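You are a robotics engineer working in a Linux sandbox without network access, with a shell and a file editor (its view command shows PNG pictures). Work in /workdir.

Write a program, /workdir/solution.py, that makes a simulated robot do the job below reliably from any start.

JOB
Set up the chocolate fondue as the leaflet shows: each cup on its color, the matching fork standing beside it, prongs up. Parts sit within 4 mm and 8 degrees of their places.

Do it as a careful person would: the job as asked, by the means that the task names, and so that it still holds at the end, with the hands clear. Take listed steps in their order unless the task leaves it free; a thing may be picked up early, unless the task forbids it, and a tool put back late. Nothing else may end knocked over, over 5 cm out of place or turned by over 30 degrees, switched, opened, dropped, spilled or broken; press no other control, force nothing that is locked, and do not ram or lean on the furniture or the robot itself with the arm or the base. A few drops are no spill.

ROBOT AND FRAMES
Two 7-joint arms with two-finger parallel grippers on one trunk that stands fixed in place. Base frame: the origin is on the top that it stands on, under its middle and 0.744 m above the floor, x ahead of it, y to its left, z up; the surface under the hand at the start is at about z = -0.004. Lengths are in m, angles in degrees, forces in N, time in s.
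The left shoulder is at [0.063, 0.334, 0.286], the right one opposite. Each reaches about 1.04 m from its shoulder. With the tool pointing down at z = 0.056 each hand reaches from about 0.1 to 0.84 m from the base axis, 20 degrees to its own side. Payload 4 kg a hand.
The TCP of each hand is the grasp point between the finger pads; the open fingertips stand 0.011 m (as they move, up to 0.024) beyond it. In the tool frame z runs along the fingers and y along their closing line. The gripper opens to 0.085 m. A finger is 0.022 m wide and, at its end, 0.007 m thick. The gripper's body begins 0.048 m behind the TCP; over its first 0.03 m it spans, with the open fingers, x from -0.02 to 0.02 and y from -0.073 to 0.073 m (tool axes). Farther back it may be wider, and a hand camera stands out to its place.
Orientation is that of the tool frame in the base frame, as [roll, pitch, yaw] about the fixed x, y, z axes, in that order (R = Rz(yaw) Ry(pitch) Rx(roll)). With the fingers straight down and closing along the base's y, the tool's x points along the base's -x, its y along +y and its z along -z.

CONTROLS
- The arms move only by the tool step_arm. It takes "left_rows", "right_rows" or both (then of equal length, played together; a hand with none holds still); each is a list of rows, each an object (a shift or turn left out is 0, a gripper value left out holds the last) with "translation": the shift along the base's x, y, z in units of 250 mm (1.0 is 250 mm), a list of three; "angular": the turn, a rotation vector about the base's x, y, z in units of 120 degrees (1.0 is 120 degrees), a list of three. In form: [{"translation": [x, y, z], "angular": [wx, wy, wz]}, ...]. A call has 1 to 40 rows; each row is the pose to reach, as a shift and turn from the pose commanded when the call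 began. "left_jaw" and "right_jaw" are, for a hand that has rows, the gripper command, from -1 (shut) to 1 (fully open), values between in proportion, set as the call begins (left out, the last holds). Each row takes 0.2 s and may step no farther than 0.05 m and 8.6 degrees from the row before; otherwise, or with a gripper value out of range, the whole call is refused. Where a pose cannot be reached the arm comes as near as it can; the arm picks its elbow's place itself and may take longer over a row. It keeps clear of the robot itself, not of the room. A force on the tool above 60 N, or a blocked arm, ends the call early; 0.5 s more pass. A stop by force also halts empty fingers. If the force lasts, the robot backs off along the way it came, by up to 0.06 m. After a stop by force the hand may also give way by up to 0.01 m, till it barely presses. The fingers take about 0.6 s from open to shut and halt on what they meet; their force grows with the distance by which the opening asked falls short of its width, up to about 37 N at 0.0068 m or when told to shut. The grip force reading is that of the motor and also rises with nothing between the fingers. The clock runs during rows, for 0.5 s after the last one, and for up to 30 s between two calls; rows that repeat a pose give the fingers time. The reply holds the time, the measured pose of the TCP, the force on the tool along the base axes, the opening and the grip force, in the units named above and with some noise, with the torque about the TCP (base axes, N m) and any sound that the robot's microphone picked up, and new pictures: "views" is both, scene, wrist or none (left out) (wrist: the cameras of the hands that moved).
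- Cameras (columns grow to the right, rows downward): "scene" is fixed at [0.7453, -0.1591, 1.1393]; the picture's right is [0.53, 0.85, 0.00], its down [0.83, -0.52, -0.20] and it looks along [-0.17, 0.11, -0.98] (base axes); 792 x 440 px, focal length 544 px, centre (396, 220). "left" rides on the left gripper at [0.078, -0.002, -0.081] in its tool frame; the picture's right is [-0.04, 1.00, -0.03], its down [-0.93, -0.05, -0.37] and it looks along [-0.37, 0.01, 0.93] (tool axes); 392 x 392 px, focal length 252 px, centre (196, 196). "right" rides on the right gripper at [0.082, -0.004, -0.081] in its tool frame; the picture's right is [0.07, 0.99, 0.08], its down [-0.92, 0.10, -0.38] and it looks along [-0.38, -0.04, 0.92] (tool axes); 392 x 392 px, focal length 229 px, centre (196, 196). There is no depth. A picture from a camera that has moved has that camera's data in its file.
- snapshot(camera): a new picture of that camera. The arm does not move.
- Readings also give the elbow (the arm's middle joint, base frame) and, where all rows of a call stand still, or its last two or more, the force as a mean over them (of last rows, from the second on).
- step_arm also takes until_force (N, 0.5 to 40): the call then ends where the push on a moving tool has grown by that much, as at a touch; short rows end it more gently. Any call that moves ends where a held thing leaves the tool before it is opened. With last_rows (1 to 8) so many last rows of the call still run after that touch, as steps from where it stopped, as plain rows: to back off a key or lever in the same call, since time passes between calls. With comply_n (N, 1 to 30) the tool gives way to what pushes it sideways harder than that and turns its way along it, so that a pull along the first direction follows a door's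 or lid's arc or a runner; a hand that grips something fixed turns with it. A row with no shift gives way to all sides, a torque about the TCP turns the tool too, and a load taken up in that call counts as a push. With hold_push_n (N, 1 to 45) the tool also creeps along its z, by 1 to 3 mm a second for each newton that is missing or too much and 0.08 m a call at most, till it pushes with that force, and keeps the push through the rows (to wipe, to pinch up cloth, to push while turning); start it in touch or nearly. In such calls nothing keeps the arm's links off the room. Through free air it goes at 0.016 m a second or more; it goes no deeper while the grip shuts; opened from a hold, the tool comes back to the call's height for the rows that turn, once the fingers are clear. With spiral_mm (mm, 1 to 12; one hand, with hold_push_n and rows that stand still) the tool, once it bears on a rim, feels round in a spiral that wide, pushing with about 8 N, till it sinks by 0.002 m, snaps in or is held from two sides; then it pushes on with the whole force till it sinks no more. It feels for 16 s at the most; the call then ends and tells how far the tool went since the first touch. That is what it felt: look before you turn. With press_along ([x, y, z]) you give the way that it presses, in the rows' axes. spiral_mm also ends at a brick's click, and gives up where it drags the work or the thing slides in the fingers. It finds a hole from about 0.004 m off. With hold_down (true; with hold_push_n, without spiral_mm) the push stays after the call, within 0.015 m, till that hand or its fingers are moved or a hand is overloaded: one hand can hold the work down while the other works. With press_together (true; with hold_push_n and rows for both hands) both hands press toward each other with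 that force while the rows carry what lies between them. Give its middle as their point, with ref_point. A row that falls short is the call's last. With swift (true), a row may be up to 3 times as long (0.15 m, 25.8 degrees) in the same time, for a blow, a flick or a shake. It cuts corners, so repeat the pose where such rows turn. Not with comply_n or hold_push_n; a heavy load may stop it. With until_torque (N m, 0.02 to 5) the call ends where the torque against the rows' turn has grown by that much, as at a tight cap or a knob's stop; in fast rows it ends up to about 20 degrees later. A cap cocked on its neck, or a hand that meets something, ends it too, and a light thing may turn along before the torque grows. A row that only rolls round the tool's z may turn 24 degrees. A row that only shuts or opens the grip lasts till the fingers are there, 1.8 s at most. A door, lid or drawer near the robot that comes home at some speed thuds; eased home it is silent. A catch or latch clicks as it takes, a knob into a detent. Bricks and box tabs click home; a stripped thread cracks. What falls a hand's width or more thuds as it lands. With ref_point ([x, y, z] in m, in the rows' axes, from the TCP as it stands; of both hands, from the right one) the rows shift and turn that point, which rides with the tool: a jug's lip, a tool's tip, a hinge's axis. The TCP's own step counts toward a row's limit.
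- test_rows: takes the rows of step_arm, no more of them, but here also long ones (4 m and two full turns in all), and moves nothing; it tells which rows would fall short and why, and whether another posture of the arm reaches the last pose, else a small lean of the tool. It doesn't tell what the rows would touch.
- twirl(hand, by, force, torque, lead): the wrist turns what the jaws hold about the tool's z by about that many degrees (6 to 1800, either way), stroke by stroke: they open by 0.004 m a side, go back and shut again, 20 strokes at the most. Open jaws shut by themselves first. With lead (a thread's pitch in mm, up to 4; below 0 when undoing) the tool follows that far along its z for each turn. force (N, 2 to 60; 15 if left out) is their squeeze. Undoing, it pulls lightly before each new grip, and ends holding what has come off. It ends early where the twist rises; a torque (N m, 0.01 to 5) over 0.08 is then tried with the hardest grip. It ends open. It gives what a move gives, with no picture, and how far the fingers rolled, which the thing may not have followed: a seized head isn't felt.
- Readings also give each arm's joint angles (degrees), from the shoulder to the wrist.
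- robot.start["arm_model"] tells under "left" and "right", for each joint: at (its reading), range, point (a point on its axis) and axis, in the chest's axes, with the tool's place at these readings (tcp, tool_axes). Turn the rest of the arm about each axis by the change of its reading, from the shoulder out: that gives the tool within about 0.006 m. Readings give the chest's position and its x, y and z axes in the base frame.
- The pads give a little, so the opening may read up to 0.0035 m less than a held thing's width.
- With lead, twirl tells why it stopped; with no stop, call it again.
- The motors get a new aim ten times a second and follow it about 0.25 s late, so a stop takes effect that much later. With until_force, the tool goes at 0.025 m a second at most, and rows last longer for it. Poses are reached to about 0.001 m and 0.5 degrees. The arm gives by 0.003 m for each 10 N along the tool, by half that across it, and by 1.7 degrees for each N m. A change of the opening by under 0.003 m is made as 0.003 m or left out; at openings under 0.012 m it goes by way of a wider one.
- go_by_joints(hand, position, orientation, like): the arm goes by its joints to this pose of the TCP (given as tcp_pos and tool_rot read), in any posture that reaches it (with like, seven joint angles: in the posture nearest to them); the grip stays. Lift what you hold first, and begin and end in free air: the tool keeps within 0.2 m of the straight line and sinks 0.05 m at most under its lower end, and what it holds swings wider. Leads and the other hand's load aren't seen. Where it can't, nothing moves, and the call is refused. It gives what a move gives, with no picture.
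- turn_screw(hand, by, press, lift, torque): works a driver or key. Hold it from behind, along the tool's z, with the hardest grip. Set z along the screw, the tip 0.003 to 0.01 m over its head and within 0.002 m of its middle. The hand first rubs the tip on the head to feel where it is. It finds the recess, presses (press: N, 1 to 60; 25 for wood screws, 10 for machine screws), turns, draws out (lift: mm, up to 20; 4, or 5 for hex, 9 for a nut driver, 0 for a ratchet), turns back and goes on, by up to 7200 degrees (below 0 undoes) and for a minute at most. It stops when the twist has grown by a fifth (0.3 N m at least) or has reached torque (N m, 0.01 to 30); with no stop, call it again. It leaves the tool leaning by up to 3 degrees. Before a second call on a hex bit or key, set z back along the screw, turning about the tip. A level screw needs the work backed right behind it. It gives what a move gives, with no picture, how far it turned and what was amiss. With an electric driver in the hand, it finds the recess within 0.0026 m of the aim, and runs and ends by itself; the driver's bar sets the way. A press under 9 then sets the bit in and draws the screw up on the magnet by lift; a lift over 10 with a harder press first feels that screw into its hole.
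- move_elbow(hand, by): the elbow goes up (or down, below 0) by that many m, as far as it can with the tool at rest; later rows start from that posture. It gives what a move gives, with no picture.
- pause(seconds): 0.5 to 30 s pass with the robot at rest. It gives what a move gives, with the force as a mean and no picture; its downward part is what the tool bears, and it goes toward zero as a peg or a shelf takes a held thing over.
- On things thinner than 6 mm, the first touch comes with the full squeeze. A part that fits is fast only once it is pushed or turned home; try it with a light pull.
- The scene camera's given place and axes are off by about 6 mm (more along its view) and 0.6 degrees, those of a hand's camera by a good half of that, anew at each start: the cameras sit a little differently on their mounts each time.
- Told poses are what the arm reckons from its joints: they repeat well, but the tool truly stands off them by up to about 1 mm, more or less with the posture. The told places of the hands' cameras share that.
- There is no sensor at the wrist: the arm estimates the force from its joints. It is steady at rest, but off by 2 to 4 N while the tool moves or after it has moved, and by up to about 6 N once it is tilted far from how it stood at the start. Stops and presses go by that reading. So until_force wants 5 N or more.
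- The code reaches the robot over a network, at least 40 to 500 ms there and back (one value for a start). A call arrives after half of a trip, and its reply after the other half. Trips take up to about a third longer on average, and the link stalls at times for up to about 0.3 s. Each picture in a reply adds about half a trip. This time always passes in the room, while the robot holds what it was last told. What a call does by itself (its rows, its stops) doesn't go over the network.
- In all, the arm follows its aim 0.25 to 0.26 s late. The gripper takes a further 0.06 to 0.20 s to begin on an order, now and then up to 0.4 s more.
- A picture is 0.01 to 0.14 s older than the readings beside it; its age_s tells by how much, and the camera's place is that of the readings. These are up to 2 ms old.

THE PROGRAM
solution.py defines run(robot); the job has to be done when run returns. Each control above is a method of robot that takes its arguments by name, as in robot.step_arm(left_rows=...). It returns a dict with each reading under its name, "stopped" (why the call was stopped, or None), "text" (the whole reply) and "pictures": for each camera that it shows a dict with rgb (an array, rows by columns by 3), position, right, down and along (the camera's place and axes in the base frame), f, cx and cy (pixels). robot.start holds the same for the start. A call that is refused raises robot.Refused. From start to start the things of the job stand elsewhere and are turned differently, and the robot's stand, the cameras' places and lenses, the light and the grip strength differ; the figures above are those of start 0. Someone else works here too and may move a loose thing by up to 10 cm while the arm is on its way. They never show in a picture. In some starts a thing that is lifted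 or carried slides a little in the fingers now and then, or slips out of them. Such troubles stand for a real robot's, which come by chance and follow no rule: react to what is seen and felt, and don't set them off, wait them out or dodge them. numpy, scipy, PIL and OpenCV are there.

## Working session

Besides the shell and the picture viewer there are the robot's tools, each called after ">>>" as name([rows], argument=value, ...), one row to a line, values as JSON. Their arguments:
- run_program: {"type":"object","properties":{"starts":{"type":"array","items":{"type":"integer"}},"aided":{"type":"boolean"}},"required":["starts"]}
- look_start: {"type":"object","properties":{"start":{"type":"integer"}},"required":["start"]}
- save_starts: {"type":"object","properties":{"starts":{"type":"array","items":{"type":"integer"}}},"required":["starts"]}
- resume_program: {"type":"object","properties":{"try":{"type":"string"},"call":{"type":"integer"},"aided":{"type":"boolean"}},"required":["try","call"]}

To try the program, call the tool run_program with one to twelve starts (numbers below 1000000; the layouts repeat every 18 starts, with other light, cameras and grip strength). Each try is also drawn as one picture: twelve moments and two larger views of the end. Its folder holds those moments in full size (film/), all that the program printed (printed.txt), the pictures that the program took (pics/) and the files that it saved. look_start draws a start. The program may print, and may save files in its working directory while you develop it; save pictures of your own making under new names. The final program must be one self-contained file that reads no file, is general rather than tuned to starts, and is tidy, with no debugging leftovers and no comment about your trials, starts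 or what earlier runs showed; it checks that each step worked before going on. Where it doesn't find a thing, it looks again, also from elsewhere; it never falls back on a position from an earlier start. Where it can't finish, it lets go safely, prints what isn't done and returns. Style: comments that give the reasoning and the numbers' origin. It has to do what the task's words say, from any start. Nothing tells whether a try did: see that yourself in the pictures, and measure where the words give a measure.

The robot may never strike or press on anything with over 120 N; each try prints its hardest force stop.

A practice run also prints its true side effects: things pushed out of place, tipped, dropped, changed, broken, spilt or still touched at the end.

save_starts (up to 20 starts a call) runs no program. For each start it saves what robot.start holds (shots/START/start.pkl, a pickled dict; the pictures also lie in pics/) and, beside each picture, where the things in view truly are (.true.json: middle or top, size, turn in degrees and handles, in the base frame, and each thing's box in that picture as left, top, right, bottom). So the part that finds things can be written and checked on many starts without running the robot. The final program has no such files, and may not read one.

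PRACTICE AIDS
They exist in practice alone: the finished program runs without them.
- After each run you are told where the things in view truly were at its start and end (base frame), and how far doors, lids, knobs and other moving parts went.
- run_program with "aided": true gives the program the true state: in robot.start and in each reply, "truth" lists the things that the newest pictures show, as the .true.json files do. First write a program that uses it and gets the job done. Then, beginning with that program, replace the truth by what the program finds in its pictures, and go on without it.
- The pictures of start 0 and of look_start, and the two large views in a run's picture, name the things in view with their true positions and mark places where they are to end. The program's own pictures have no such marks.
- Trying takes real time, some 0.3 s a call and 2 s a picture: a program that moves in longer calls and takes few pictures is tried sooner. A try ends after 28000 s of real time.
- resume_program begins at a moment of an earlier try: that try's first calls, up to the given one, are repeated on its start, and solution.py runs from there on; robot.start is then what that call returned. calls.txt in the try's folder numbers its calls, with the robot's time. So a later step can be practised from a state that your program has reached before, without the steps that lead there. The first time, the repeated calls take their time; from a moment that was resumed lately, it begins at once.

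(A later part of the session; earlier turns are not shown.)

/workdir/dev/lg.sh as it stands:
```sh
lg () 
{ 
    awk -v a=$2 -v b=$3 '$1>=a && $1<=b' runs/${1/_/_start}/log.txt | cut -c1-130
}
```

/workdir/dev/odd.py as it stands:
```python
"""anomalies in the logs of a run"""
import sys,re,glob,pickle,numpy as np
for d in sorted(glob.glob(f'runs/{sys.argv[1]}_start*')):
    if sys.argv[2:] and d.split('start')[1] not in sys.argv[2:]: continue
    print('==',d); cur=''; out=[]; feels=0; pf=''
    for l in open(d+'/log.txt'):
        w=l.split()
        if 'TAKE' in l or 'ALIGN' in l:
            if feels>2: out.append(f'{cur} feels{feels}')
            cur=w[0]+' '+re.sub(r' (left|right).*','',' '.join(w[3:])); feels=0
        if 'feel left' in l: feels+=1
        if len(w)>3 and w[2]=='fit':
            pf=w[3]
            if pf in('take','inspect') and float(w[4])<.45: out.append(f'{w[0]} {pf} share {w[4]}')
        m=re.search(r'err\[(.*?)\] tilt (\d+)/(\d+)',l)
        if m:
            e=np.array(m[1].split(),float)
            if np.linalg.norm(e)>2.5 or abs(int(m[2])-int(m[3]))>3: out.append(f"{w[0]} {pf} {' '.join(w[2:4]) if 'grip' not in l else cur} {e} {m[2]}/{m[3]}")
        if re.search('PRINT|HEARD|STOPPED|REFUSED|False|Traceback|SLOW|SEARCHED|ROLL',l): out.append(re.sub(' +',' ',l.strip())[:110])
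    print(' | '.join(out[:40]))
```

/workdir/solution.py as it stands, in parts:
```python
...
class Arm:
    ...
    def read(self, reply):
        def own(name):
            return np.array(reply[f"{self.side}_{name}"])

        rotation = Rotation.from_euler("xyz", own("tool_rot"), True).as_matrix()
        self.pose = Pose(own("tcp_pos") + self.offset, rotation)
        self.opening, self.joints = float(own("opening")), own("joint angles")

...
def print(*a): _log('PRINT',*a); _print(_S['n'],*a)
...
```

>>> run_program(starts=[120,121,122,123,124,125,126,127,128,129,130,131])

```text
start 120: the program ran to its end; ended at 1050 s after 547 calls; force stops 0; side effects: none; picture: runs/035_start120/film.png
truly, at the start (base frame, m): fondue board middle [0.506, 0.016, 0.009], turned 97.0 degrees; candle holder middle [0.632, 0.199, 0.005], turned 154.0 degrees; tea light middle [0.516, 0.339, 0.009], turned -156.0 degrees; stand post middle [0.526, 0.389, 0.041], turned 74.0 degrees; stand post middle [0.487, 0.381, 0.041], turned 126.0 degrees; stand post middle [0.518, 0.428, 0.041], turned 74.0 degrees; stand post middle [0.465, 0.443, 0.041], turned 100.0 degrees; pot rest middle [0.397, 0.38, 0.012], turned -78.0 degrees; fondue pot middle [0.415, 0.257, 0.031], turned 127.0 degrees; red dipping cup middle [0.613, 0.359, 0.018], turned -132.0 degrees; red fondue fork middle [0.548, -0.341, 0.007], turned -79.0 degrees; orange dipping cup middle [0.69, -0.291, 0.019], turned 162.0 degrees; orange fondue fork middle [0.512, -0.214, 0.007], turned 95.0 degrees; yellow dipping cup middle [0.592, 0.432, 0.018], turned 10.0 degrees; yellow fondue fork middle [0.563, -0.422, 0.007], turned -79.0 degrees; green dipping cup middle [0.735, -0.374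, 0.019], turned -106.0 degrees
truly, at the end (base frame, m): fondue board middle [0.506, 0.016, 0.009], turned 97.0 degrees; stand post middle [0.545, 0.065, 0.045], turned 46.0 degrees; pot rest middle [0.507, 0.015, 0.08], turned -83.0 degrees; fondue pot middle [0.53, 0.017, 0.106], turned 95.0 degrees; red dipping cup middle [0.458, -0.098, 0.032], turned -139.0 degrees; red fondue fork middle [0.465, -0.146, 0.094], turned 97.0 degrees; orange dipping cup middle [0.519, -0.091, 0.032], turned -176.0 degrees; orange fondue fork middle [0.525, -0.139, 0.094], turned -83.0 degrees; yellow dipping cup middle [0.581, -0.083, 0.032], turned -12.0 degrees; yellow fondue fork middle [0.587, -0.131, 0.094], turned 97.0 degrees; green dipping cup middle [0.432, 0.115, 0.032], turned -38.0 degrees; green fondue fork middle [0.426, 0.161, 0.094], turned 97.0 degrees; blue dipping cup middle [0.493, 0.122, 0.032], turned -120.0 degrees; blue fondue fork middle [0.487, 0.168, 0.094], turned 97.0 degrees; purple dipping cup middle [0.555, 0.129, 0.032], turned 23.0 degrees; purple fondue fork middle [0.548, 0.177, 0.094], turned -83.0 degrees
547 The fondue is set up.
calls 547 clock 1049.5 cpu 160

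start 121: the program ran to its end; ended at 1109 s after 594 calls; force stops 0; side effects: none; picture: runs/035_start121/film.png
truly, at the start (base frame, m): fondue board middle [0.486, -0.049, 0.002], turned 105.0 degrees; candle holder middle [0.577, 0.184, 0.003], turned 28.0 degrees; tea light middle [0.591, 0.248, 0.002], turned -176.0 degrees; stand post middle [0.59, 0.323, 0.034], turned 163.0 degrees; stand post middle [0.551, 0.324, 0.034], turned 36.0 degrees; stand post middle [0.584, 0.39, 0.034], turned -81.0 degrees; stand post middle [0.551, 0.363, 0.034], turned -9.0 degrees; pot rest middle [0.449, 0.342, 0.006], turned -94.0 degrees; fondue pot middle [0.462, 0.232, 0.024], turned 103.0 degrees; red dipping cup middle [0.645, 0.279, 0.012], turned -137.0 degrees; red fondue fork middle [0.38, -0.388, 0.001], turned -102.0 degrees; orange dipping cup middle [0.538, -0.418, 0.012], turned 95.0 degrees; orange fondue fork middle [0.415, -0.277, 0.001], turned 79.0 degrees; yellow dipping cup middle [0.644, 0.353, 0.012], turned -109.0 degrees; yellow fondue fork middle [0.364, -0.462, 0.001], turned -102.0 degrees; green dipping cup middle [0.515, -0.486, 0.012], turned -5.0 degrees
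truly, at the end (base frame, m): fondue board middle [0.486, -0.049, 0.002], turned 105.0 degrees; stand post middle [0.433, -0.019, 0.038], turned 120.0 degrees; pot rest middle [0.487, -0.049, 0.072], turned 105.0 degrees; fondue pot middle [0.51, -0.042, 0.097], turned 107.0 degrees; red dipping cup middle [0.457, -0.166, 0.025], turned -152.0 degrees; red fondue fork middle [0.469, -0.211, 0.086], turned -75.0 degrees; orange dipping cup middle [0.514, -0.15, 0.025], turned 82.0 degrees; orange fondue fork middle [0.527, -0.194, 0.086], turned 106.0 degrees; yellow dipping cup middle [0.572, -0.133, 0.025], turned -108.0 degrees; yellow fondue fork middle [0.584, -0.179, 0.086], turned 105.0 degrees; green dipping cup middle [0.4, 0.036, 0.025], turned 55.0 degrees; green fondue fork middle [0.388, 0.08, 0.086], turned 106.0 degrees; blue dipping cup middle [0.458, 0.052, 0.025], turned -162.0 degrees; blue fondue fork middle [0.446, 0.097, 0.086], turned 105.0 degrees; purple dipping cup middle [0.517, 0.068, 0.025], turned -95.0 degrees; purple fondue fork middle [0.504, 0.114, 0.086], turned -75.0 degrees
594 The fondue is set up.
calls 594 clock 1108.7 cpu 173

start 122: the program ran to its end; ended at 1480 s after 818 calls; force stops 0; side effects: none; picture: runs/035_start122/film.png
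truly, at the start (base frame, m): fondue board middle [0.478, 0.121, 0.007], turned 96.0 degrees; candle holder middle [0.512, 0.411, 0.008], turned -141.0 degrees; tea light middle [0.5, 0.466, 0.007], turned 68.0 degrees; stand post middle [0.47, 0.527, 0.04], turned -119.0 degrees; stand post middle [0.432, 0.515, 0.04], turned -74.0 degrees; stand post middle [0.445, 0.591, 0.04], turned -136.0 degrees; stand post middle [0.419, 0.553, 0.04], turned -136.0 degrees; pot rest middle [0.323, 0.488, 0.011], turned -72.0 degrees; fondue pot middle [0.373, 0.381, 0.029], turned -87.0 degrees; red dipping cup middle [0.55, 0.508, 0.017], turned 178.0 degrees; red fondue fork middle [0.506, -0.225, 0.005], turned -81.0 degrees; orange dipping cup middle [0.654, -0.183, 0.017], turned 143.0 degrees; orange fondue fork middle [0.477, -0.11, 0.005], turned 87.0 degrees; yellow dipping cup middle [0.529, 0.581, 0.017], turned 36.0 degrees; yellow fondue fork middle [0.519, -0.304, 0.005], turned -81.0 degrees; green dipping cup middle [0.663, -0.264, 0.017], turned 127.0 degrees
truly, at the end (base frame, m): fondue board middle [0.478, 0.121, 0.007], turned 96.0 degrees; stand post middle [0.516, 0.17, 0.044], turned -130.0 degrees; pot rest middle [0.478, 0.122, 0.078], turned -174.0 degrees; fondue pot middle [0.501, 0.125, 0.104], turned 98.0 degrees; red dipping cup middle [0.428, 0.009, 0.03], turned 64.0 degrees; red fondue fork middle [0.434, -0.038, 0.092], turned 96.0 degrees; orange dipping cup middle [0.49, 0.016, 0.03], turned 120.0 degrees; orange fondue fork middle [0.495, -0.032, 0.092], turned -84.0 degrees; yellow dipping cup middle [0.55, 0.022, 0.03], turned -18.0 degrees; yellow fondue fork middle [0.556, -0.024, 0.092], turned -84.0 degrees; green dipping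 cup middle [0.406, 0.221, 0.03], turned 163.0 degrees; green fondue fork middle [0.4, 0.267, 0.092], turned -84.0 degrees; blue dipping cup middle [0.465, 0.227, 0.03], turned 98.0 degrees; blue fondue fork middle [0.461, 0.274, 0.092], turned -84.0 degrees; purple dipping cup middle [0.527, 0.235, 0.03], turned 37.0 degrees; purple fondue fork middle [0.521, 0.281, 0.092], turned -84.0 degrees
184 holder: stopped in row 3 (left hand): the held thing left the tool; the commanded pose is now the measured one
667 red fork: it does not go in
818 The fondue is set up.
calls 818 clock 1480.1 cpu 239

start 123: the program ran to its end; ended at 1205 s after 638 calls; force stops 0; side effects: none; picture: runs/035_start123/film.png
truly, at the start (base frame, m): fondue board middle [0.478, 0.026, 0.009], turned 89.0 degrees; candle holder middle [0.572, 0.295, 0.01], turned -163.0 degrees; tea light middle [0.554, 0.371, 0.009], turned -135.0 degrees; stand post middle [0.597, 0.428, 0.043], turned -115.0 degrees; stand post middle [0.535, 0.404, 0.043], turned 114.0 degrees; stand post middle [0.568, 0.479, 0.043], turned -62.0 degrees; stand post middle [0.518, 0.493, 0.043], turned -55.0 degrees; pot rest middle [0.423, 0.432, 0.013], turned -82.0 degrees; fondue pot middle [0.451, 0.311, 0.032], turned -110.0 degrees; red dipping cup middle [0.645, 0.408, 0.019], turned -77.0 degrees; red fondue fork middle [0.453, -0.32, 0.007], turned -93.0 degrees; orange dipping cup middle [0.591, -0.319, 0.019], turned 0.0 degrees; orange fondue fork middle [0.461, -0.21, 0.007], turned 85.0 degrees; yellow dipping cup middle [0.646, 0.488, 0.019], turned -155.0 degrees; yellow fondue fork middle [0.449, -0.394, 0.007], turned -93.0 degrees; green dipping cup middle [0.629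, -0.39, 0.019], turned -142.0 degrees
truly, at the end (base frame, m): fondue board middle [0.478, 0.026, 0.009], turned 89.0 degrees; stand post middle [0.525, 0.071, 0.047], turned -102.0 degrees; pot rest middle [0.479, 0.027, 0.083], turned 179.0 degrees; fondue pot middle [0.503, 0.026, 0.11], turned 90.0 degrees; red dipping cup middle [0.412, -0.084, 0.033], turned -94.0 degrees; red fondue fork middle [0.411, -0.132, 0.098], turned -91.0 degrees; orange dipping cup middle [0.475, -0.085, 0.033], turned 28.0 degrees; orange fondue fork middle [0.474, -0.135, 0.098], turned -91.0 degrees; yellow dipping cup middle [0.54, -0.086, 0.033], turned 174.0 degrees; yellow fondue fork middle [0.539, -0.136, 0.098], turned -91.0 degrees; green dipping cup middle [0.416, 0.14, 0.034], turned -85.0 degrees; green fondue fork middle [0.419, 0.188, 0.098], turned -91.0 degrees; blue dipping cup middle [0.481, 0.138, 0.033], turned 120.0 degrees; blue fondue fork middle [0.482, 0.187, 0.098], turned 89.0 degrees; purple dipping cup middle [0.545, 0.136, 0.033], turned -48.0 degrees; purple fondue fork middle [0.546, 0.184, 0.098], turned 88.0 degrees
638 The fondue is set up.
calls 638 clock 1205.4 cpu 195

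start 124: the program ran to its end; ended at 1058 s after 562 calls; force stops 0; side effects: none; picture: runs/035_start124/film.png
truly, at the start (base frame, m): fondue board middle [0.503, 0.059, 0.006], turned 84.0 degrees; candle holder middle [0.577, 0.328, 0.006], turned -65.0 degrees; tea light middle [0.596, 0.388, 0.006], turned 126.0 degrees; stand post middle [0.608, 0.423, 0.038], turned 6.0 degrees; stand post middle [0.568, 0.428, 0.038], turned 153.0 degrees; stand post middle [0.613, 0.463, 0.038], turned 21.0 degrees; stand post middle [0.549, 0.478, 0.038], turned 116.0 degrees; pot rest middle [0.466, 0.458, 0.01], turned 81.0 degrees; fondue pot middle [0.471, 0.335, 0.028], turned -134.0 degrees; red dipping cup middle [0.653, 0.376, 0.016], turned 59.0 degrees; red fondue fork middle [0.443, -0.319, 0.004], turned -95.0 degrees; orange dipping cup middle [0.622, -0.318, 0.016], turned -70.0 degrees; orange fondue fork middle [0.454, -0.202, 0.004], turned 84.0 degrees; yellow dipping cup middle [0.67, 0.455, 0.016], turned 99.0 degrees; yellow fondue fork middle [0.436, -0.4, 0.004], turned -95.0 degrees; green dipping cup middle [0.602, -0.384, 0.016], turned -161.0 degrees
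truly, at the end (base frame, m): fondue board middle [0.503, 0.059, 0.006], turned 84.0 degrees; stand post middle [0.552, 0.099, 0.042], turned -23.0 degrees; stand post middle [0.543, 0.01, 0.042], turned 110.0 degrees; stand post middle [0.464, 0.108, 0.042], turned -69.0 degrees; pot rest middle [0.504, 0.06, 0.077], turned -6.0 degrees; fondue pot middle [0.528, 0.057, 0.103], turned 85.0 degrees; red dipping cup middle [0.43, -0.04, 0.029], turned 53.0 degrees; red fondue fork middle [0.427, -0.088, 0.091], turned -96.0 degrees; orange dipping cup middle [0.492, -0.047, 0.029], turned -106.0 degrees; orange fondue fork middle [0.487, -0.095, 0.091], turned -96.0 degrees; yellow dipping cup middle [0.553, -0.054, 0.029], turned 78.0 degrees; yellow fondue fork middle [0.549, -0.101, 0.091], turned -96.0 degrees; green dipping cup middle [0.454, 0.173, 0.029], turned -106.0 degrees; green fondue fork middle [0.46, 0.22, 0.091], turned -96.0 degrees; blue dipping cup middle [0.515, 0.166, 0.029], turned 85.0 degrees; blue fondue fork middle [0.521, 0.213, 0.091], turned 84.0 degrees
562 The fondue is set up.
calls 562 clock 1057.9 cpu 159

start 125: the program ran to its end; ended at 1058 s after 552 calls; force stops 0; side effects: none; picture: runs/035_start125/film.png
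truly, at the start (base frame, m): fondue board middle [0.51, 0.079, 0.003], turned 95.0 degrees; candle holder middle [0.531, 0.366, 0.003], turned -3.0 degrees; tea light middle [0.498, 0.413, 0.003], turned -8.0 degrees; stand post middle [0.499, 0.487, 0.036], turned -102.0 degrees; stand post middle [0.461, 0.472, 0.036], turned 109.0 degrees; stand post middle [0.484, 0.525, 0.036], turned -150.0 degrees; stand post middle [0.434, 0.53, 0.036], turned 87.0 degrees; pot rest middle [0.356, 0.448, 0.007], turned -69.0 degrees; fondue pot middle [0.418, 0.321, 0.025], turned -62.0 degrees; red dipping cup middle [0.58, 0.482, 0.013], turned 118.0 degrees; red fondue fork middle [0.507, -0.287, 0.001], turned -82.0 degrees; orange dipping cup middle [0.653, -0.233, 0.013], turned -106.0 degrees; orange fondue fork middle [0.481, -0.167, 0.001], turned 106.0 degrees; yellow dipping cup middle [0.547, 0.535, 0.013], turned 70.0 degrees; yellow fondue fork middle [0.518, -0.367, 0.001], turned -82.0 degrees; green dipping cup middle [0.669, -0.339, 0.013], turned -62.0 degrees
truly, at the end (base frame, m): fondue board middle [0.51, 0.079, 0.003], turned 95.0 degrees; stand post middle [0.469, 0.03, 0.04], turned -119.0 degrees; stand post middle [0.559, 0.038, 0.04], turned 48.0 degrees; stand post middle [0.552, 0.127, 0.04], turned 163.0 degrees; pot rest middle [0.511, 0.079, 0.075], turned 5.0 degrees; fondue pot middle [0.536, 0.08, 0.102], turned 95.0 degrees; red dipping cup middle [0.456, -0.035, 0.027], turned 107.0 degrees; red fondue fork middle [0.462, -0.084, 0.09], turned 95.0 degrees; orange dipping cup middle [0.519, -0.03, 0.027], turned -55.0 degrees; orange fondue fork middle [0.524, -0.078, 0.09], turned -85.0 degrees; yellow dipping cup middle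 [0.582, -0.025, 0.027], turned 30.0 degrees; yellow fondue fork middle [0.586, -0.072, 0.09], turned 95.0 degrees; green dipping cup middle [0.44, 0.182, 0.027], turned -12.0 degrees; green fondue fork middle [0.435, 0.231, 0.09], turned 95.0 degrees; blue dipping cup middle [0.502, 0.188, 0.027], turned -90.0 degrees; blue fondue fork middle [0.498, 0.235, 0.09], turned 95.0 degrees
552 The fondue is set up.
calls 552 clock 1058.2 cpu 147

start 126: the program ran to its end; ended at 1686 s after 770 calls; force stops 0; side effects: none; picture: runs/035_start126/film.png
truly, at the start (base frame, m): fondue board middle [0.512, -0.063, 0.007], turned -24.0 degrees; candle holder middle [0.53, 0.091, 0.004], turned 85.0 degrees; tea light middle [0.597, 0.061, 0.004], turned 54.0 degrees; stand post middle [0.596, 0.295, 0.04], turned 171.0 degrees; stand post middle [0.557, 0.303, 0.04], turned 159.0 degrees; stand post middle [0.593, 0.361, 0.04], turned -64.0 degrees; stand post middle [0.545, 0.347, 0.04], turned -121.0 degrees; pot rest middle [0.459, 0.339, 0.011], turned -102.0 degrees; fondue pot middle [0.46, 0.209, 0.029], turned -109.0 degrees; red dipping cup middle [0.636, 0.243, 0.017], turned 45.0 degrees; red fondue fork middle [0.404, -0.41, 0.006], turned -103.0 degrees; orange dipping cup middle [0.566, -0.438, 0.017], turned -83.0 degrees; orange fondue fork middle [0.433, -0.292, 0.006], turned 71.0 degrees; yellow dipping cup middle [0.665, 0.319, 0.017], turned 39.0 degrees; yellow fondue fork middle [0.387, -0.484, 0.006], turned -103.0 degrees; green dipping cup middle [0.555, -0.515, 0.017], turned 15.0 degrees
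truly, at the end (base frame, m): fondue board middle [0.512, -0.063, 0.007], turned -24.0 degrees; stand post middle [0.455, -0.085, 0.044], turned 153.0 degrees; stand post middle [0.489, -0.005, 0.044], turned -130.0 degrees; pot rest middle [0.512, -0.062, 0.078], turned 156.0 degrees; fondue pot middle [0.503, -0.084, 0.104], turned -23.0 degrees; red dipping cup middle [0.439, 0.036, 0.03], turned 67.0 degrees; red fondue fork middle [0.396, 0.055, 0.092], turned -24.0 degrees; orange dipping cup middle [0.415, -0.02, 0.03], turned 14.0 degrees; orange fondue fork middle [0.372, -0.001, 0.092], turned -23.0 degrees; yellow dipping cup middle [0.39, -0.075, 0.03], turned -46.0 degrees; yellow fondue fork middle [0.348, -0.056, 0.092], turned 156.0 degrees; green dipping cup middle [0.634, -0.049, 0.03], turned 51.0 degrees; green fondue fork middle [0.676, -0.068, 0.092], turned -23.0 degrees; blue dipping cup middle [0.61, -0.105, 0.03], turned -179.0 degrees; blue fondue fork middle [0.652, -0.124, 0.092], turned 156.0 degrees; purple dipping cup middle [0.585, -0.161, 0.03], turned -163.0 degrees
153 blue cup: the fingers did not close on it
770 The fondue is set up.
calls 770 clock 1685.6 cpu 301

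start 127: the program ran to its end; ended at 979 s after 544 calls; force stops 0; side effects: none; picture: runs/035_start127/film.png
truly, at the start (base frame, m): fondue board middle [0.437, 0.044, 0.004], turned 102.0 degrees; candle holder middle [0.599, 0.212, 0.001], turned 126.0 degrees; tea light middle [0.473, 0.383, 0.004], turned -114.0 degrees; stand post middle [0.475, 0.428, 0.036], turned -134.0 degrees; stand post middle [0.437, 0.417, 0.036], turned -7.0 degrees; stand post middle [0.464, 0.466, 0.036], turned 149.0 degrees; stand post middle [0.403, 0.442, 0.036], turned 139.0 degrees; pot rest middle [0.334, 0.405, 0.008], turned -74.0 degrees; fondue pot middle [0.369, 0.294, 0.026], turned 133.0 degrees; red dipping cup middle [0.562, 0.402, 0.014], turned 22.0 degrees; red fondue fork middle [0.549, -0.313, 0.003], turned -88.0 degrees; orange dipping cup middle [0.696, -0.296, 0.014], turned -35.0 degrees; orange fondue fork middle [0.551, -0.194, 0.003], turned 91.0 degrees; yellow dipping cup middle [0.515, 0.485, 0.014], turned -169.0 degrees; yellow fondue fork middle [0.552, -0.39, 0.003], turned -88.0 degrees; green dipping cup middle [0.7, -0.37, 0.014], turned -14.0 degrees
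truly, at the end (base frame, m): fondue board middle [0.437, 0.044, 0.004], turned 102.0 degrees; stand post middle [0.488, 0.011, 0.04], turned 177.0 degrees; stand post middle [0.47, 0.096, 0.04], turned 91.0 degrees; pot rest middle [0.437, 0.045, 0.074], turned 102.0 degrees; fondue pot middle [0.46, 0.05, 0.099], turned 104.0 degrees; red dipping cup middle [0.4, -0.071, 0.027], turned -70.0 degrees; red fondue fork middle [0.409, -0.117, 0.088], turned -78.0 degrees; orange dipping cup middle [0.459, -0.058, 0.027], turned -53.0 degrees; orange fondue fork middle [0.469, -0.104, 0.088], turned -78.0 degrees; yellow dipping cup middle [0.518, -0.046, 0.027], turned 174.0 degrees; yellow fondue fork middle [0.528, -0.092, 0.088], turned 102.0 degrees; green dipping cup middle [0.356, 0.135, 0.027], turned 88.0 degrees; green fondue fork middle [0.346, 0.18, 0.088], turned -78.0 degrees; blue dipping cup middle [0.416, 0.147, 0.027], turned -143.0 degrees; blue fondue fork middle [0.405, 0.193, 0.088], turned 102.0 degrees; purple dipping cup middle [0.474, 0.16, 0.027], turned 99.0 degrees
544 The fondue is set up.
calls 544 clock 979.0 cpu 140

start 128: the program ran to its end; ended at 1078 s after 564 calls; force stops 0; side effects: none; picture: runs/035_start128/film.png
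truly, at the start (base frame, m): fondue board middle [0.465, 0.021, 0.008], turned 86.0 degrees; candle holder middle [0.553, 0.275, 0.008], turned -102.0 degrees; tea light middle [0.545, 0.355, 0.008], turned -70.0 degrees; stand post middle [0.571, 0.413, 0.04], turned -120.0 degrees; stand post middle [0.506, 0.404, 0.04], turned -50.0 degrees; stand post middle [0.572, 0.453, 0.04], turned 133.0 degrees; stand post middle [0.53, 0.476, 0.04], turned 171.0 degrees; pot rest middle [0.422, 0.426, 0.011], turned -173.0 degrees; fondue pot middle [0.442, 0.31, 0.03], turned -91.0 degrees; red dipping cup middle [0.624, 0.369, 0.017], turned -58.0 degrees; red fondue fork middle [0.469, -0.326, 0.006], turned -93.0 degrees; orange dipping cup middle [0.64, -0.305, 0.018], turned 143.0 degrees; orange fondue fork middle [0.467, -0.213, 0.006], turned -92.0 degrees; yellow dipping cup middle [0.641, 0.44, 0.017], turned -14.0 degrees; yellow fondue fork middle [0.465, -0.406, 0.006], turned -93.0 degrees; green dipping cup middle [0.641, -0.39, 0.018], turned -39.0 degrees
truly, at the end (base frame, m): fondue board middle [0.465, 0.021, 0.008], turned 86.0 degrees; stand post middle [0.512, 0.063, 0.044], turned -99.0 degrees; stand post middle [0.424, 0.069, 0.044], turned 122.0 degrees; pot rest middle [0.464, 0.022, 0.079], turned 86.0 degrees; fondue pot middle [0.489, 0.02, 0.105], turned 86.0 degrees; red dipping cup middle [0.395, -0.082, 0.031], turned -47.0 degrees; red fondue fork middle [0.392, -0.129, 0.093], turned -94.0 degrees; orange dipping cup middle [0.457, -0.086, 0.031], turned 123.0 degrees; orange fondue fork middle [0.453, -0.134, 0.093], turned 86.0 degrees; yellow dipping cup middle [0.519, -0.09, 0.031], turned -33.0 degrees; yellow fondue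 fork middle [0.515, -0.138, 0.093], turned -94.0 degrees; green dipping cup middle [0.411, 0.135, 0.031], turned 18.0 degrees; green fondue fork middle [0.415, 0.18, 0.093], turned -94.0 degrees; blue dipping cup middle [0.473, 0.129, 0.031], turned -8.0 degrees; blue fondue fork middle [0.476, 0.177, 0.093], turned 86.0 degrees; purple dipping cup middle [0.534, 0.125, 0.031], turned -97.0 degrees
564 The fondue is set up.
calls 564 clock 1077.4 cpu 149

start 129: the program ran to its end; ended at 1332 s after 750 calls; force stops 0; side effects: none; picture: runs/035_start129/film.png
truly, at the start (base frame, m): fondue board middle [0.443, -0.083, 0.01], turned 99.0 degrees; candle holder middle [0.566, 0.194, 0.01], turned -4.0 degrees; tea light middle [0.564, 0.256, 0.01], turned 120.0 degrees; stand post middle [0.573, 0.308, 0.042], turned 48.0 degrees; stand post middle [0.511, 0.299, 0.042], turned -97.0 degrees; stand post middle [0.573, 0.347, 0.042], turned -117.0 degrees; stand post middle [0.513, 0.335, 0.042], turned 118.0 degrees; pot rest middle [0.431, 0.324, 0.013], turned 0.0 degrees; fondue pot middle [0.439, 0.205, 0.031], turned -99.0 degrees; red dipping cup middle [0.643, 0.269, 0.019], turned -68.0 degrees; red fondue fork middle [0.408, -0.432, 0.008], turned -92.0 degrees; orange dipping cup middle [0.575, -0.407, 0.02], turned 21.0 degrees; orange fondue fork middle [0.419, -0.313, 0.008], turned 85.0 degrees; yellow dipping cup middle [0.645, 0.329, 0.019], turned 46.0 degrees; yellow fondue fork middle [0.405, -0.508, 0.008], turned -92.0 degrees; green dipping cup middle [0.588, -0.498, 0.02], turned -77.0 degrees
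truly, at the end (base frame, m): fondue board middle [0.443, -0.083, 0.01], turned 99.0 degrees; stand post middle [0.393, -0.048, 0.045], turned -152.0 degrees; stand post middle [0.479, -0.034, 0.045], turned -168.0 degrees; pot rest middle [0.443, -0.083, 0.079], turned -171.0 degrees; fondue pot middle [0.466, -0.079, 0.104], turned 100.0 degrees; red dipping cup middle [0.4, -0.196, 0.032], turned -43.0 degrees; red fondue fork middle [0.408, -0.242, 0.093], turned -81.0 degrees; orange dipping cup middle [0.46, -0.186, 0.032], turned -15.0 degrees; orange fondue fork middle [0.466, -0.233, 0.093], turned -81.0 degrees; yellow dipping cup middle [0.519, -0.178, 0.032], turned 39.0 degrees; yellow fondue fork middle [0.526, -0.224, 0.093], turned -81.0 degrees; green dipping cup middle [0.367, 0.01, 0.032], turned -13.0 degrees; green fondue fork middle [0.361, 0.057, 0.093], turned 99.0 degrees; blue dipping cup middle [0.427, 0.02, 0.032], turned -128.0 degrees; blue fondue fork middle [0.42, 0.066, 0.093], turned 99.0 degrees; purple dipping cup middle [0.486, 0.03, 0.032], turned -176.0 degrees
750 The fondue is set up.
calls 750 clock 1331.8 cpu 193

start 130: the program ran to its end; ended at 1043 s after 557 calls; force stops 0; side effects: none; picture: runs/035_start130/film.png
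truly, at the start (base frame, m): fondue board middle [0.564, -0.076, 0.005], turned 79.0 degrees; candle holder middle [0.572, 0.184, 0.005], turned -33.0 degrees; tea light middle [0.594, 0.231, 0.005], turned -54.0 degrees; stand post middle [0.624, 0.291, 0.036], turned -76.0 degrees; stand post middle [0.586, 0.301, 0.036], turned 121.0 degrees; stand post middle [0.634, 0.328, 0.036], turned -114.0 degrees; stand post middle [0.597, 0.339, 0.036], turned -82.0 degrees; pot rest middle [0.486, 0.344, 0.008], turned -99.0 degrees; fondue pot middle [0.459, 0.241, 0.026], turned -123.0 degrees; red dipping cup middle [0.662, 0.233, 0.014], turned 67.0 degrees; red fondue fork middle [0.443, -0.421, 0.003], turned -95.0 degrees; orange dipping cup middle [0.6, -0.424, 0.015], turned -17.0 degrees; orange fondue fork middle [0.452, -0.317, 0.003], turned 87.0 degrees; yellow dipping cup middle [0.707, 0.306, 0.014], turned -166.0 degrees; yellow fondue fork middle [0.436, -0.494, 0.003], turned -95.0 degrees; green dipping cup middle [0.602, -0.484, 0.015], turned -60.0 degrees
truly, at the end (base frame, m): fondue board middle [0.564, -0.076, 0.005], turned 79.0 degrees; stand post middle [0.598, -0.125, 0.04], turned -160.0 degrees; stand post middle [0.613, -0.041, 0.04], turned -138.0 degrees; stand post middle [0.53, -0.026, 0.04], turned -107.0 degrees; pot rest middle [0.564, -0.075, 0.073], turned 79.0 degrees; fondue pot middle [0.587, -0.079, 0.098], turned 81.0 degrees; red dipping cup middle [0.487, -0.166, 0.027], turned 87.0 degrees; red fondue fork middle [0.479, -0.211, 0.087], turned 79.0 degrees; orange dipping cup middle [0.545, -0.177, 0.027], turned 47.0 degrees; orange fondue fork middle [0.537, -0.222, 0.087], turned -101.0 degrees; yellow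 dipping cup middle [0.603, -0.188, 0.027], turned 140.0 degrees; yellow fondue fork middle [0.595, -0.233, 0.087], turned -100.0 degrees; green dipping cup middle [0.525, 0.037, 0.027], turned -10.0 degrees; green fondue fork middle [0.533, 0.082, 0.087], turned 80.0 degrees; blue dipping cup middle [0.583, 0.027, 0.027], turned 49.0 degrees; blue fondue fork middle [0.59, 0.072, 0.087], turned 79.0 degrees
557 The fondue is set up.
calls 557 clock 1042.9 cpu 136

start 131: the program ran to its end; ended at 1101 s after 589 calls; force stops 0; side effects: none; picture: runs/035_start131/film.png
truly, at the start (base frame, m): fondue board middle [0.462, -0.02, 0.004], turned 87.0 degrees; candle holder middle [0.545, 0.243, 0.005], turned 90.0 degrees; tea light middle [0.565, 0.305, 0.004], turned 95.0 degrees; stand post middle [0.593, 0.363, 0.038], turned 108.0 degrees; stand post middle [0.552, 0.371, 0.038], turned -112.0 degrees; stand post middle [0.601, 0.404, 0.038], turned 28.0 degrees; stand post middle [0.559, 0.412, 0.038], turned -143.0 degrees; pot rest middle [0.448, 0.408, 0.008], turned -101.0 degrees; fondue pot middle [0.425, 0.272, 0.027], turned -97.0 degrees; red dipping cup middle [0.657, 0.317, 0.015], turned 91.0 degrees; red fondue fork middle [0.456, -0.37, 0.003], turned -96.0 degrees; orange dipping cup middle [0.619, -0.355, 0.015], turned -50.0 degrees; orange fondue fork middle [0.467, -0.258, 0.003], turned 92.0 degrees; yellow dipping cup middle [0.675, 0.376, 0.015], turned 18.0 degrees; yellow fondue fork middle [0.448, -0.443, 0.003], turned -96.0 degrees; green dipping cup middle [0.616, -0.443, 0.015], turned 9.0 degrees
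truly, at the end (base frame, m): fondue board middle [0.463, -0.02, 0.004], turned 87.0 degrees; candle holder middle [0.463, -0.021, 0.019], turned 27.0 degrees; stand post middle [0.506, -0.069, 0.042], turned 10.0 degrees; stand post middle [0.414, -0.064, 0.042], turned 165.0 degrees; stand post middle [0.511, 0.023, 0.042], turned -9.0 degrees; stand post middle [0.419, 0.028, 0.042], turned 165.0 degrees; pot rest middle [0.463, -0.021, 0.078], turned 177.0 degrees; fondue pot middle [0.488, -0.022, 0.105], turned 88.0 degrees; red dipping cup middle [0.393, -0.13, 0.029], turned -2.0 degrees; red fondue fork middle [0.39, -0.178, 0.093], turned -93.0 degrees; orange dipping cup middle [0.456, -0.131, 0.029], turned 8.0 degrees; orange fondue fork middle [0.454, -0.181, 0.093], turned -93.0 degrees; yellow dipping cup middle [0.521, -0.136, 0.029], turned 0.0 degrees; yellow fondue fork middle [0.518, -0.185, 0.093], turned -93.0 degrees; green dipping cup middle [0.405, 0.095, 0.029], turned 81.0 degrees; green fondue fork middle [0.407, 0.143, 0.093], turned -93.0 degrees
589 The fondue is set up.
calls 589 clock 1101.3 cpu 172
```

```bash
cd /workdir; python3 dev/odd.py 035 | cut -c1-220 | head -70
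```

```text
== runs/035_start120
547 1050 PRINT The fondue is set up.
== runs/035_start121
594 1109 PRINT The fondue is set up.
== runs/035_start122
182 359 STOPPED step_arm stopped in row 3 (left hand): the held thing left the tool; the commanded pose is now | 184 362 PRINT holder: stopped in row 3 (left hand): the held thing left the tool; the commanded pose is now
== runs/035_start123
288 rest feels3 | 312 take share 0.43 | 440 yellow fork feels25 | 638 1205 PRINT The fondue is set up.
== runs/035_start124
94 take share 0.43 | 562 1058 PRINT The fondue is set up.
== runs/035_start125
552 1058 PRINT The fondue is set up.
== runs/035_start126
153 343 PRINT blue cup: the fingers did not close on it | 193 446 SEARCHED blue cup [0.616 0.233 0.017] | 376 take share 0.09 | 400 blue fork feels5 | 484 green fork feels25 | 770 1686 PRINT The fondue is set up.
== runs/035_start127
93 take share 0.39 | 544 979 PRINT The fondue is set up.
== runs/035_start128
286 rest feels3 | 564 1077 PRINT The fondue is set up.
== runs/035_start129
245 post feels3 | 296 rest feels3 | 321 take share 0.39 | 391 take share 0.44 | 385 orange fork feels5 | 556 red fork feels26 | 747 inspect share 0.42 | 747 inspect share 0.42 | 750 1332 PRINT The fondue is set up.
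== runs/035_start130
365 take share 0.33 | 557 1043 PRINT The fondue is set up.
== runs/035_start131
589 1101 PRINT The fondue is set up.
```

View /workdir/runs/035_start122/film.png

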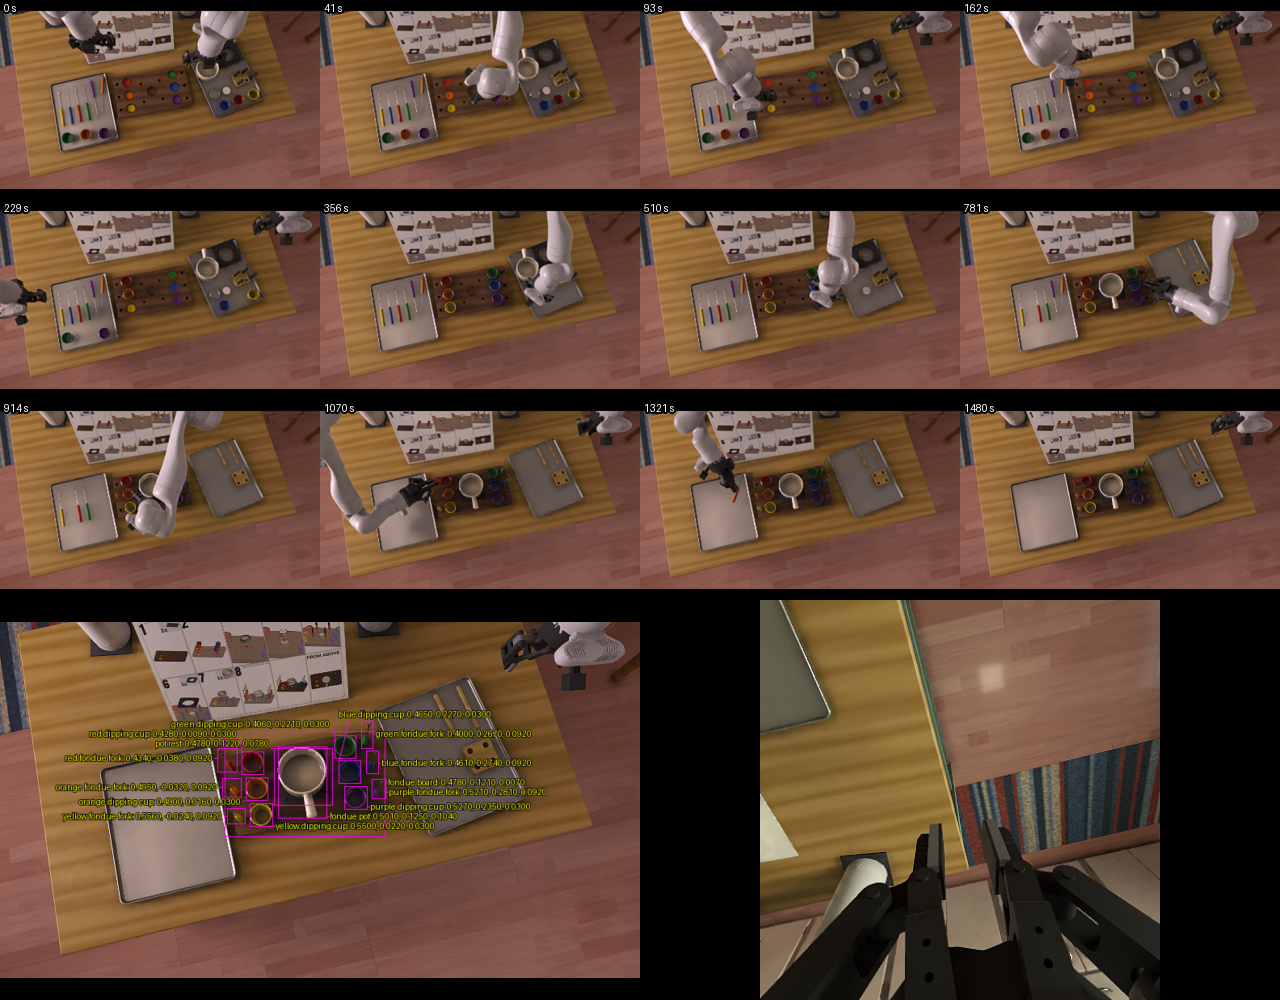

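```bash
cd /workdir && cat dev/p[0-9a-z]_*.py > solution.py && cp solution.py dev/final_a.py && python3 -c "exec(open('solution.py').read())" && wc -l solution.py && grep -n -i -E "open\(|pickle|truth|_log|debug|trial|TODO" solution.py; python3 - <<'E'
import ast,re,collections
s=open('/workdir/solution.py').read(); t=ast.parse(s)
words=collections.Counter(re.findall(r'\w+',s))
names={n.name for n in ast.walk(t) if isinstance(n,(ast.FunctionDef,ast.ClassDef))}|{n.attr for n in ast.walk(t) if isinstance(n,ast.Attribute) and isinstance(n.ctx,ast.Store)}|{n.id for n in ast.walk(t) if isinstance(n,ast.Name) and isinstance(n.ctx,ast.Store)}
print('used once:',[n for n in names if words[n]<2])
E
```

```text
1794 solution.py
used once: ['__call__', '__matmul__', 'run']
```

>>> run_program(starts=[132,133])

```text
start 132: the program ran to its end; ended at 1219 s after 646 calls; force stops 0; side effects: none; picture: runs/036_start132/film.png
truly, at the start (base frame, m): fondue board middle [0.532, -0.087, 0.003], turned 173.0 degrees; candle holder middle [0.543, 0.17, 0.003], turned 68.0 degrees; tea light middle [0.427, 0.08, -0.001], turned 7.0 degrees; stand post middle [0.573, 0.28, 0.034], turned 56.0 degrees; stand post middle [0.508, 0.298, 0.034], turned -20.0 degrees; stand post middle [0.578, 0.342, 0.034], turned 92.0 degrees; stand post middle [0.521, 0.361, 0.034], turned -35.0 degrees; pot rest middle [0.436, 0.353, 0.006], turned -104.0 degrees; fondue pot middle [0.441, 0.236, 0.024], turned -109.0 degrees; red dipping cup middle [0.633, 0.244, 0.012], turned 130.0 degrees; red fondue fork middle [0.465, -0.415, 0.001], turned -95.0 degrees; orange dipping cup middle [0.633, -0.417, 0.012], turned 15.0 degrees; orange fondue fork middle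 [0.485, -0.296, 0.001], turned -95.0 degrees; yellow dipping cup middle [0.642, 0.313, 0.012], turned 155.0 degrees; yellow fondue fork middle [0.458, -0.49, 0.001], turned -95.0 degrees; green dipping cup middle [0.637, -0.483, 0.012], turned -127.0 degrees
truly, at the end (base frame, m): fondue board middle [0.532, -0.087, 0.003], turned 173.0 degrees; candle holder middle [0.533, -0.088, 0.016], turned 44.0 degrees; tea light middle [0.533, -0.088, 0.024], turned -45.0 degrees; stand post middle [0.58, -0.05, 0.038], turned 19.0 degrees; stand post middle [0.57, -0.136, 0.038], turned -87.0 degrees; stand post middle [0.484, -0.125, 0.038], turned -72.0 degrees; pot rest middle [0.533, -0.088, 0.072], turned 83.0 degrees; fondue pot middle [0.535, -0.064, 0.097], turned 173.0 degrees; red dipping cup middle [0.628, -0.16, 0.025], turned 151.0 degrees; red fondue fork middle [0.674, -0.165, 0.086], turned 173.0 degrees; orange dipping cup middle [0.636, -0.101, 0.025], turned 127.0 degrees; orange fondue fork middle [0.683, -0.106, 0.086], turned -7.0 degrees; yellow dipping cup middle [0.643, -0.041, 0.025], turned 88.0 degrees; yellow fondue fork middle [0.689, -0.046, 0.086], turned -7.0 degrees; green dipping cup middle [0.421, -0.135, 0.025], turned -89.0 degrees; green fondue fork middle [0.376, -0.129, 0.086], turned 173.0 degrees
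purple cup: the fingers did not close on it
The fondue is set up.

start 133: the program ran to its end; ended at 1036 s after 610 calls; force stops 0; side effects: none; picture: runs/036_start133/film.png
truly, at the start (base frame, m): fondue board middle [0.507, -0.116, 0.005], turned 176.0 degrees; candle holder middle [0.524, 0.225, 0.005], turned 99.0 degrees; tea light middle [0.525, 0.288, 0.005], turned 175.0 degrees; stand post middle [0.552, 0.349, 0.037], turned -124.0 degrees; stand post middle [0.514, 0.357, 0.037], turned 125.0 degrees; stand post middle [0.56, 0.388, 0.037], turned 99.0 degrees; stand post middle [0.502, 0.398, 0.037], turned -120.0 degrees; pot rest middle [0.418, 0.392, 0.009], turned -104.0 degrees; fondue pot middle [0.427, 0.28, 0.026], turned -128.0 degrees; red dipping cup middle [0.599, 0.309, 0.014], turned -63.0 degrees; red fondue fork middle [0.42, -0.39, 0.003], turned -93.0 degrees; orange dipping cup middle [0.601, -0.365, 0.014], turned 61.0 degrees; orange fondue fork middle [0.437, -0.271, 0.003], turned 87.0 degrees; yellow dipping cup middle [0.607, 0.37, 0.014], turned -108.0 degrees; yellow fondue fork middle [0.417, -0.469, 0.003], turned -93.0 degrees; green dipping cup middle [0.591, -0.452, 0.014], turned 25.0 degrees
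truly, at the end (base frame, m): fondue board middle [0.507, -0.116, 0.005], turned 176.0 degrees; candle holder middle [0.507, -0.116, 0.018], turned 110.0 degrees; tea light middle [0.508, -0.117, 0.026], turned 96.0 degrees; stand post middle [0.547, -0.161, 0.04], turned 168.0 degrees; stand post middle [0.462, -0.155, 0.04], turned 117.0 degrees; stand post middle [0.553, -0.076, 0.04], turned 61.0 degrees; pot rest middle [0.508, -0.116, 0.074], turned 86.0 degrees; fondue pot middle [0.509, -0.092, 0.099], turned 177.0 degrees; red dipping cup middle [0.606, -0.182, 0.027], turned -38.0 degrees; red fondue fork middle [0.652, -0.186, 0.088], turned 176.0 degrees; orange dipping cup middle [0.611, -0.124, 0.027], turned 71.0 degrees; orange fondue fork middle [0.656, -0.127, 0.088], turned 176.0 degrees; yellow dipping cup middle [0.615, -0.064, 0.027], turned -172.0 degrees; yellow fondue fork middle [0.661, -0.067, 0.088], turned -4.0 degrees; green dipping cup middle [0.4, -0.167, 0.027], turned 65.0 degrees; green fondue fork middle [0.354, -0.165, 0.088], turned 176.0 degrees
The fondue is set up.
```

```bash
cd /workdir && . dev/lg.sh; sq(){ awk '/feel left/{printf "%s ",$5; f=1; next} {if(f)print ""; f=0; print}'; }; lg 035_123 440 530 | sq | head -36; echo; lg 035_126 484 580 | sq | head -36; echo; lg 035_129 556 650 | sq | head -36
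```

```text
 440   856   fit inspect 0.67 v1 [0.2 0.7 0. ] [ 0.  -0.3 -0. ]
 440   856   fit inspect 0.68 v1 [-0.2  0.7  0.1] [0.7 0.6 0.1]
 440   856   inspect green fork True 0.43
 440   856 TAKE yellow fork right [ 0.501 -0.396  0.007] tilt 20
 447   872   fit take 0.82 v1 [ 0.3 -0.3 -0. ] [-0.   0.  -0.1]
 447   872   fit take 0.68 v1 [ 0.3  0.  -0. ] [-0.  -0.   0.5]
0.2 
 450   880   shut 0.0116 22.5
 451   882   took 0.0116
 463   910   fit check_grip 0.65 v1 [ 0.2  0.3 -0.1] [-0.   0.1 -0. ]
 463   910   fit check_grip 0.66 v1 [-0.2  0.3 -1.1] [-0.   0.1 -0. ]
 463   910   fit check_grip 0.73 v1 [-0.8  0.2 -2. ] [-0.1  3.4 -0. ]
 463   910     grip 0.0116 
 463   910   fit fit_board 0.76 v1 [-0.1 -0.2  0. ] [ 0.  0. -0.]
27.1 
 468   915   fit check_grip 0.66 v1 [ 0.2  0.3 -0.1] [ 0.  0. -0.]
 468   915   fit check_grip 0.67 v1 [ 0.   0.4 -0.4] [-0.   0.1 -0. ]
 468   915   fit check_grip 0.75 v1 [-0.5  0.3 -1.7] [-0.   3.7 -0. ]
 468   915     grip 0.0116 
 468   915   fit fit_board 0.77 v1 [-0.  -0.3 -0.1] [0. 0. 0.]
27.0 27.1 27.2 27.1 26.6 27.0 27.0 
 491   945   fit check_grip 0.64 v1 [ 0.  -0.   0.1] [-0.2 -0.   0. ]
 491   945   fit check_grip 0.64 v1 [-0.1 -0.  -0.7] [-0.2  0.   0. ]
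 491   945   fit check_grip 0.68 v1 [ 0.6 -0.1 -0.3] [-0.2  3.9  0. ]
 491   945     grip 0.0116 
 491   945   fit fit_board 0.76 v1 [-0.3 -0.3 -0.1] [ 0.  0. -0.]
27.0 27.1 26.7 27.1 26.6 27.0 26.9 26.7 27.1 27.0 26.9 26.9 26.8 
 484  1066 TAKE green fork right [ 0.347 -0.436  0.007] tilt 40
 487  1074   fit take 0.73 v1 [ 0.5 -0.6 -0.2] [-0.   0.   0.5]
 487  1074   fit take 0.77 v1 [ 0.2 -0.1 -0.1] [-0.   0.  -0.1]
-0.0 
 490  1081   shut 0.011 29.1
 491  1083   took 0.011
 498  1098   fit check_grip 0.57 v1 [ 0.2 -0.4  0. ] [0.1 0.2 0. ]
 498  1098   fit check_grip 0.59 v1 [ 0.4 -0.4  0.9] [0.1 0.2 0. ]
 498  1098   fit check_grip 0.72 v1 [-0.  0. -6.] [-0.1  3.9  0. ]
 498  1098     grip 0.011 
 498  1098   fit fit_board 0.78 v1 [0.1 0.1 0. ] [0. 0. 0.]
29.1 
 503  1104   fit check_grip 0.61 v1 [0.1 0.2 0.1] [ 0.1 -0.1 -0. ]
 503  1104   fit check_grip 0.58 v1 [-0.2  0.1 -2.3] [ 0.   0.1 -0. ]
 503  1104   fit check_grip 0.77 v1 [-2.3  0.2 -7. ] [-0.   3.5 -0. ]
 503  1104     grip 0.011 
 503  1104   fit fit_board 0.78 v1 [-0.   0.2  0. ] [0. 0. 0.]
29.1 29.2 29.0 29.0 29.0 29.0 29.0 
 526  1136   fit check_grip 0.34 v1 [-0.2 -0.3  0.3] [-0.  -0.2  0. ]
 526  1136   fit check_grip 0.40 v1 [ 0.2 -0.4  1.5] [0.  0.1 0. ]
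 526  1136   fit check_grip 0.53 v1 [-0.2  0.1 -1.2] [ 0.   6.5 -0. ]
 526  1136     grip 0.011 
 526  1136   fit fit_board 0.78 v1 [ 0.   0.3 -0. ] [0. 0. 0.]
30.6 30.4 30.3 30.6 30.1 30.2 30.4 30.5 30.3 30.1 30.1 30.3 30.4 30.2 13.2 13.2 
 574  1205   fit inspect 0.63 v1 [-0.6 -1.3  0. ] [ 0.4 -0.2  0. ]
 574  1205   fit inspect 0.76 v1 [ 0.  -0.5  0. ] [-0.5  0.  -0.1]
 574  1205   inspect green fork True 0.4
 574  1205 TAKE purple fork right [ 0.374 -0.326  0.005] tilt 34
 580  1220   fit take 0.76 v1 [-1.1 -0.2  0. ] [-0.   0.  -0.2]
 580  1220   fit take 0.83 v1 [ 0.1 -0.1  0. ] [-0.  -0.   0.1]

 556  1024   fit inspect 0.73 v1 [ 0.4 -0.   0. ] [0.3 0.  0. ]
 556  1024   fit inspect 0.76 v1 [-0.1  0.1  0. ] [ 0.2  0.2 -0. ]
 556  1024   inspect yellow fork True 0.13
 556  1024 TAKE red fork right [ 0.456 -0.434  0.008] tilt 10
 565  1048   fit take 0.75 v1 [ 0.6 -0.7  0. ] [ 0.   0.  -0.7]
 565  1048   fit take 0.74 v1 [-0.   0.1  0.1] [-0.   0.   0.5]
0.2 
 568  1054   shut 0.0113 31.0
 569  1055   took 0.0113
 581  1083   fit check_grip 0.66 v1 [ 0.1  0.4 -0.2] [ 0.  0. -0.]
 581  1083   fit check_grip 0.66 v1 [-0.1  0.4 -1.2] [ 0.  0. -0.]
 581  1083   fit check_grip 0.69 v1 [-0.4  0.4 -1.6] [-0.   3.9 -0. ]
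 581  1083     grip 0.0113 
 581  1083   fit fit_board 0.76 v1 [0.7 0.  0.1] [ 0.  0. -0.]
27.4 
 586  1087   fit check_grip 0.65 v1 [ 0.2  0.1 -0.3] [ 0.1  0.  -0. ]
 586  1087   fit check_grip 0.64 v1 [-0.1  0.1 -1.1] [ 0.1  0.  -0. ]
 586  1087   fit check_grip 0.69 v1 [ 0.2  0.1 -1.4] [ 0.1  4.1 -0. ]
 586  1087     grip 0.0113 
 586  1087   fit fit_board 0.75 v1 [ 0.6 -0.2  0.1] [0. 0. 0.]
27.0 27.3 27.0 27.3 26.9 26.9 27.3 
 609  1111   fit check_grip 0.65 v1 [0.  0.4 0. ] [ 0.  0. -0.]
 609  1111   fit check_grip 0.66 v1 [-0.2  0.4 -0.7] [ 0.  0. -0.]
 609  1111   fit check_grip 0.69 v1 [-0.5  0.4 -1.2] [-0.   3.8 -0. ]
 609  1111     grip 0.0113 
 609  1111   fit fit_board 0.70 v1 [ 0.8 -0.3  0.1] [ 0.  0. -0.]
26.9 27.1 27.1 27.3 27.0 27.1 27.0 27.2 27.2 27.0 27.2 27.3 27.1 27.4 
```

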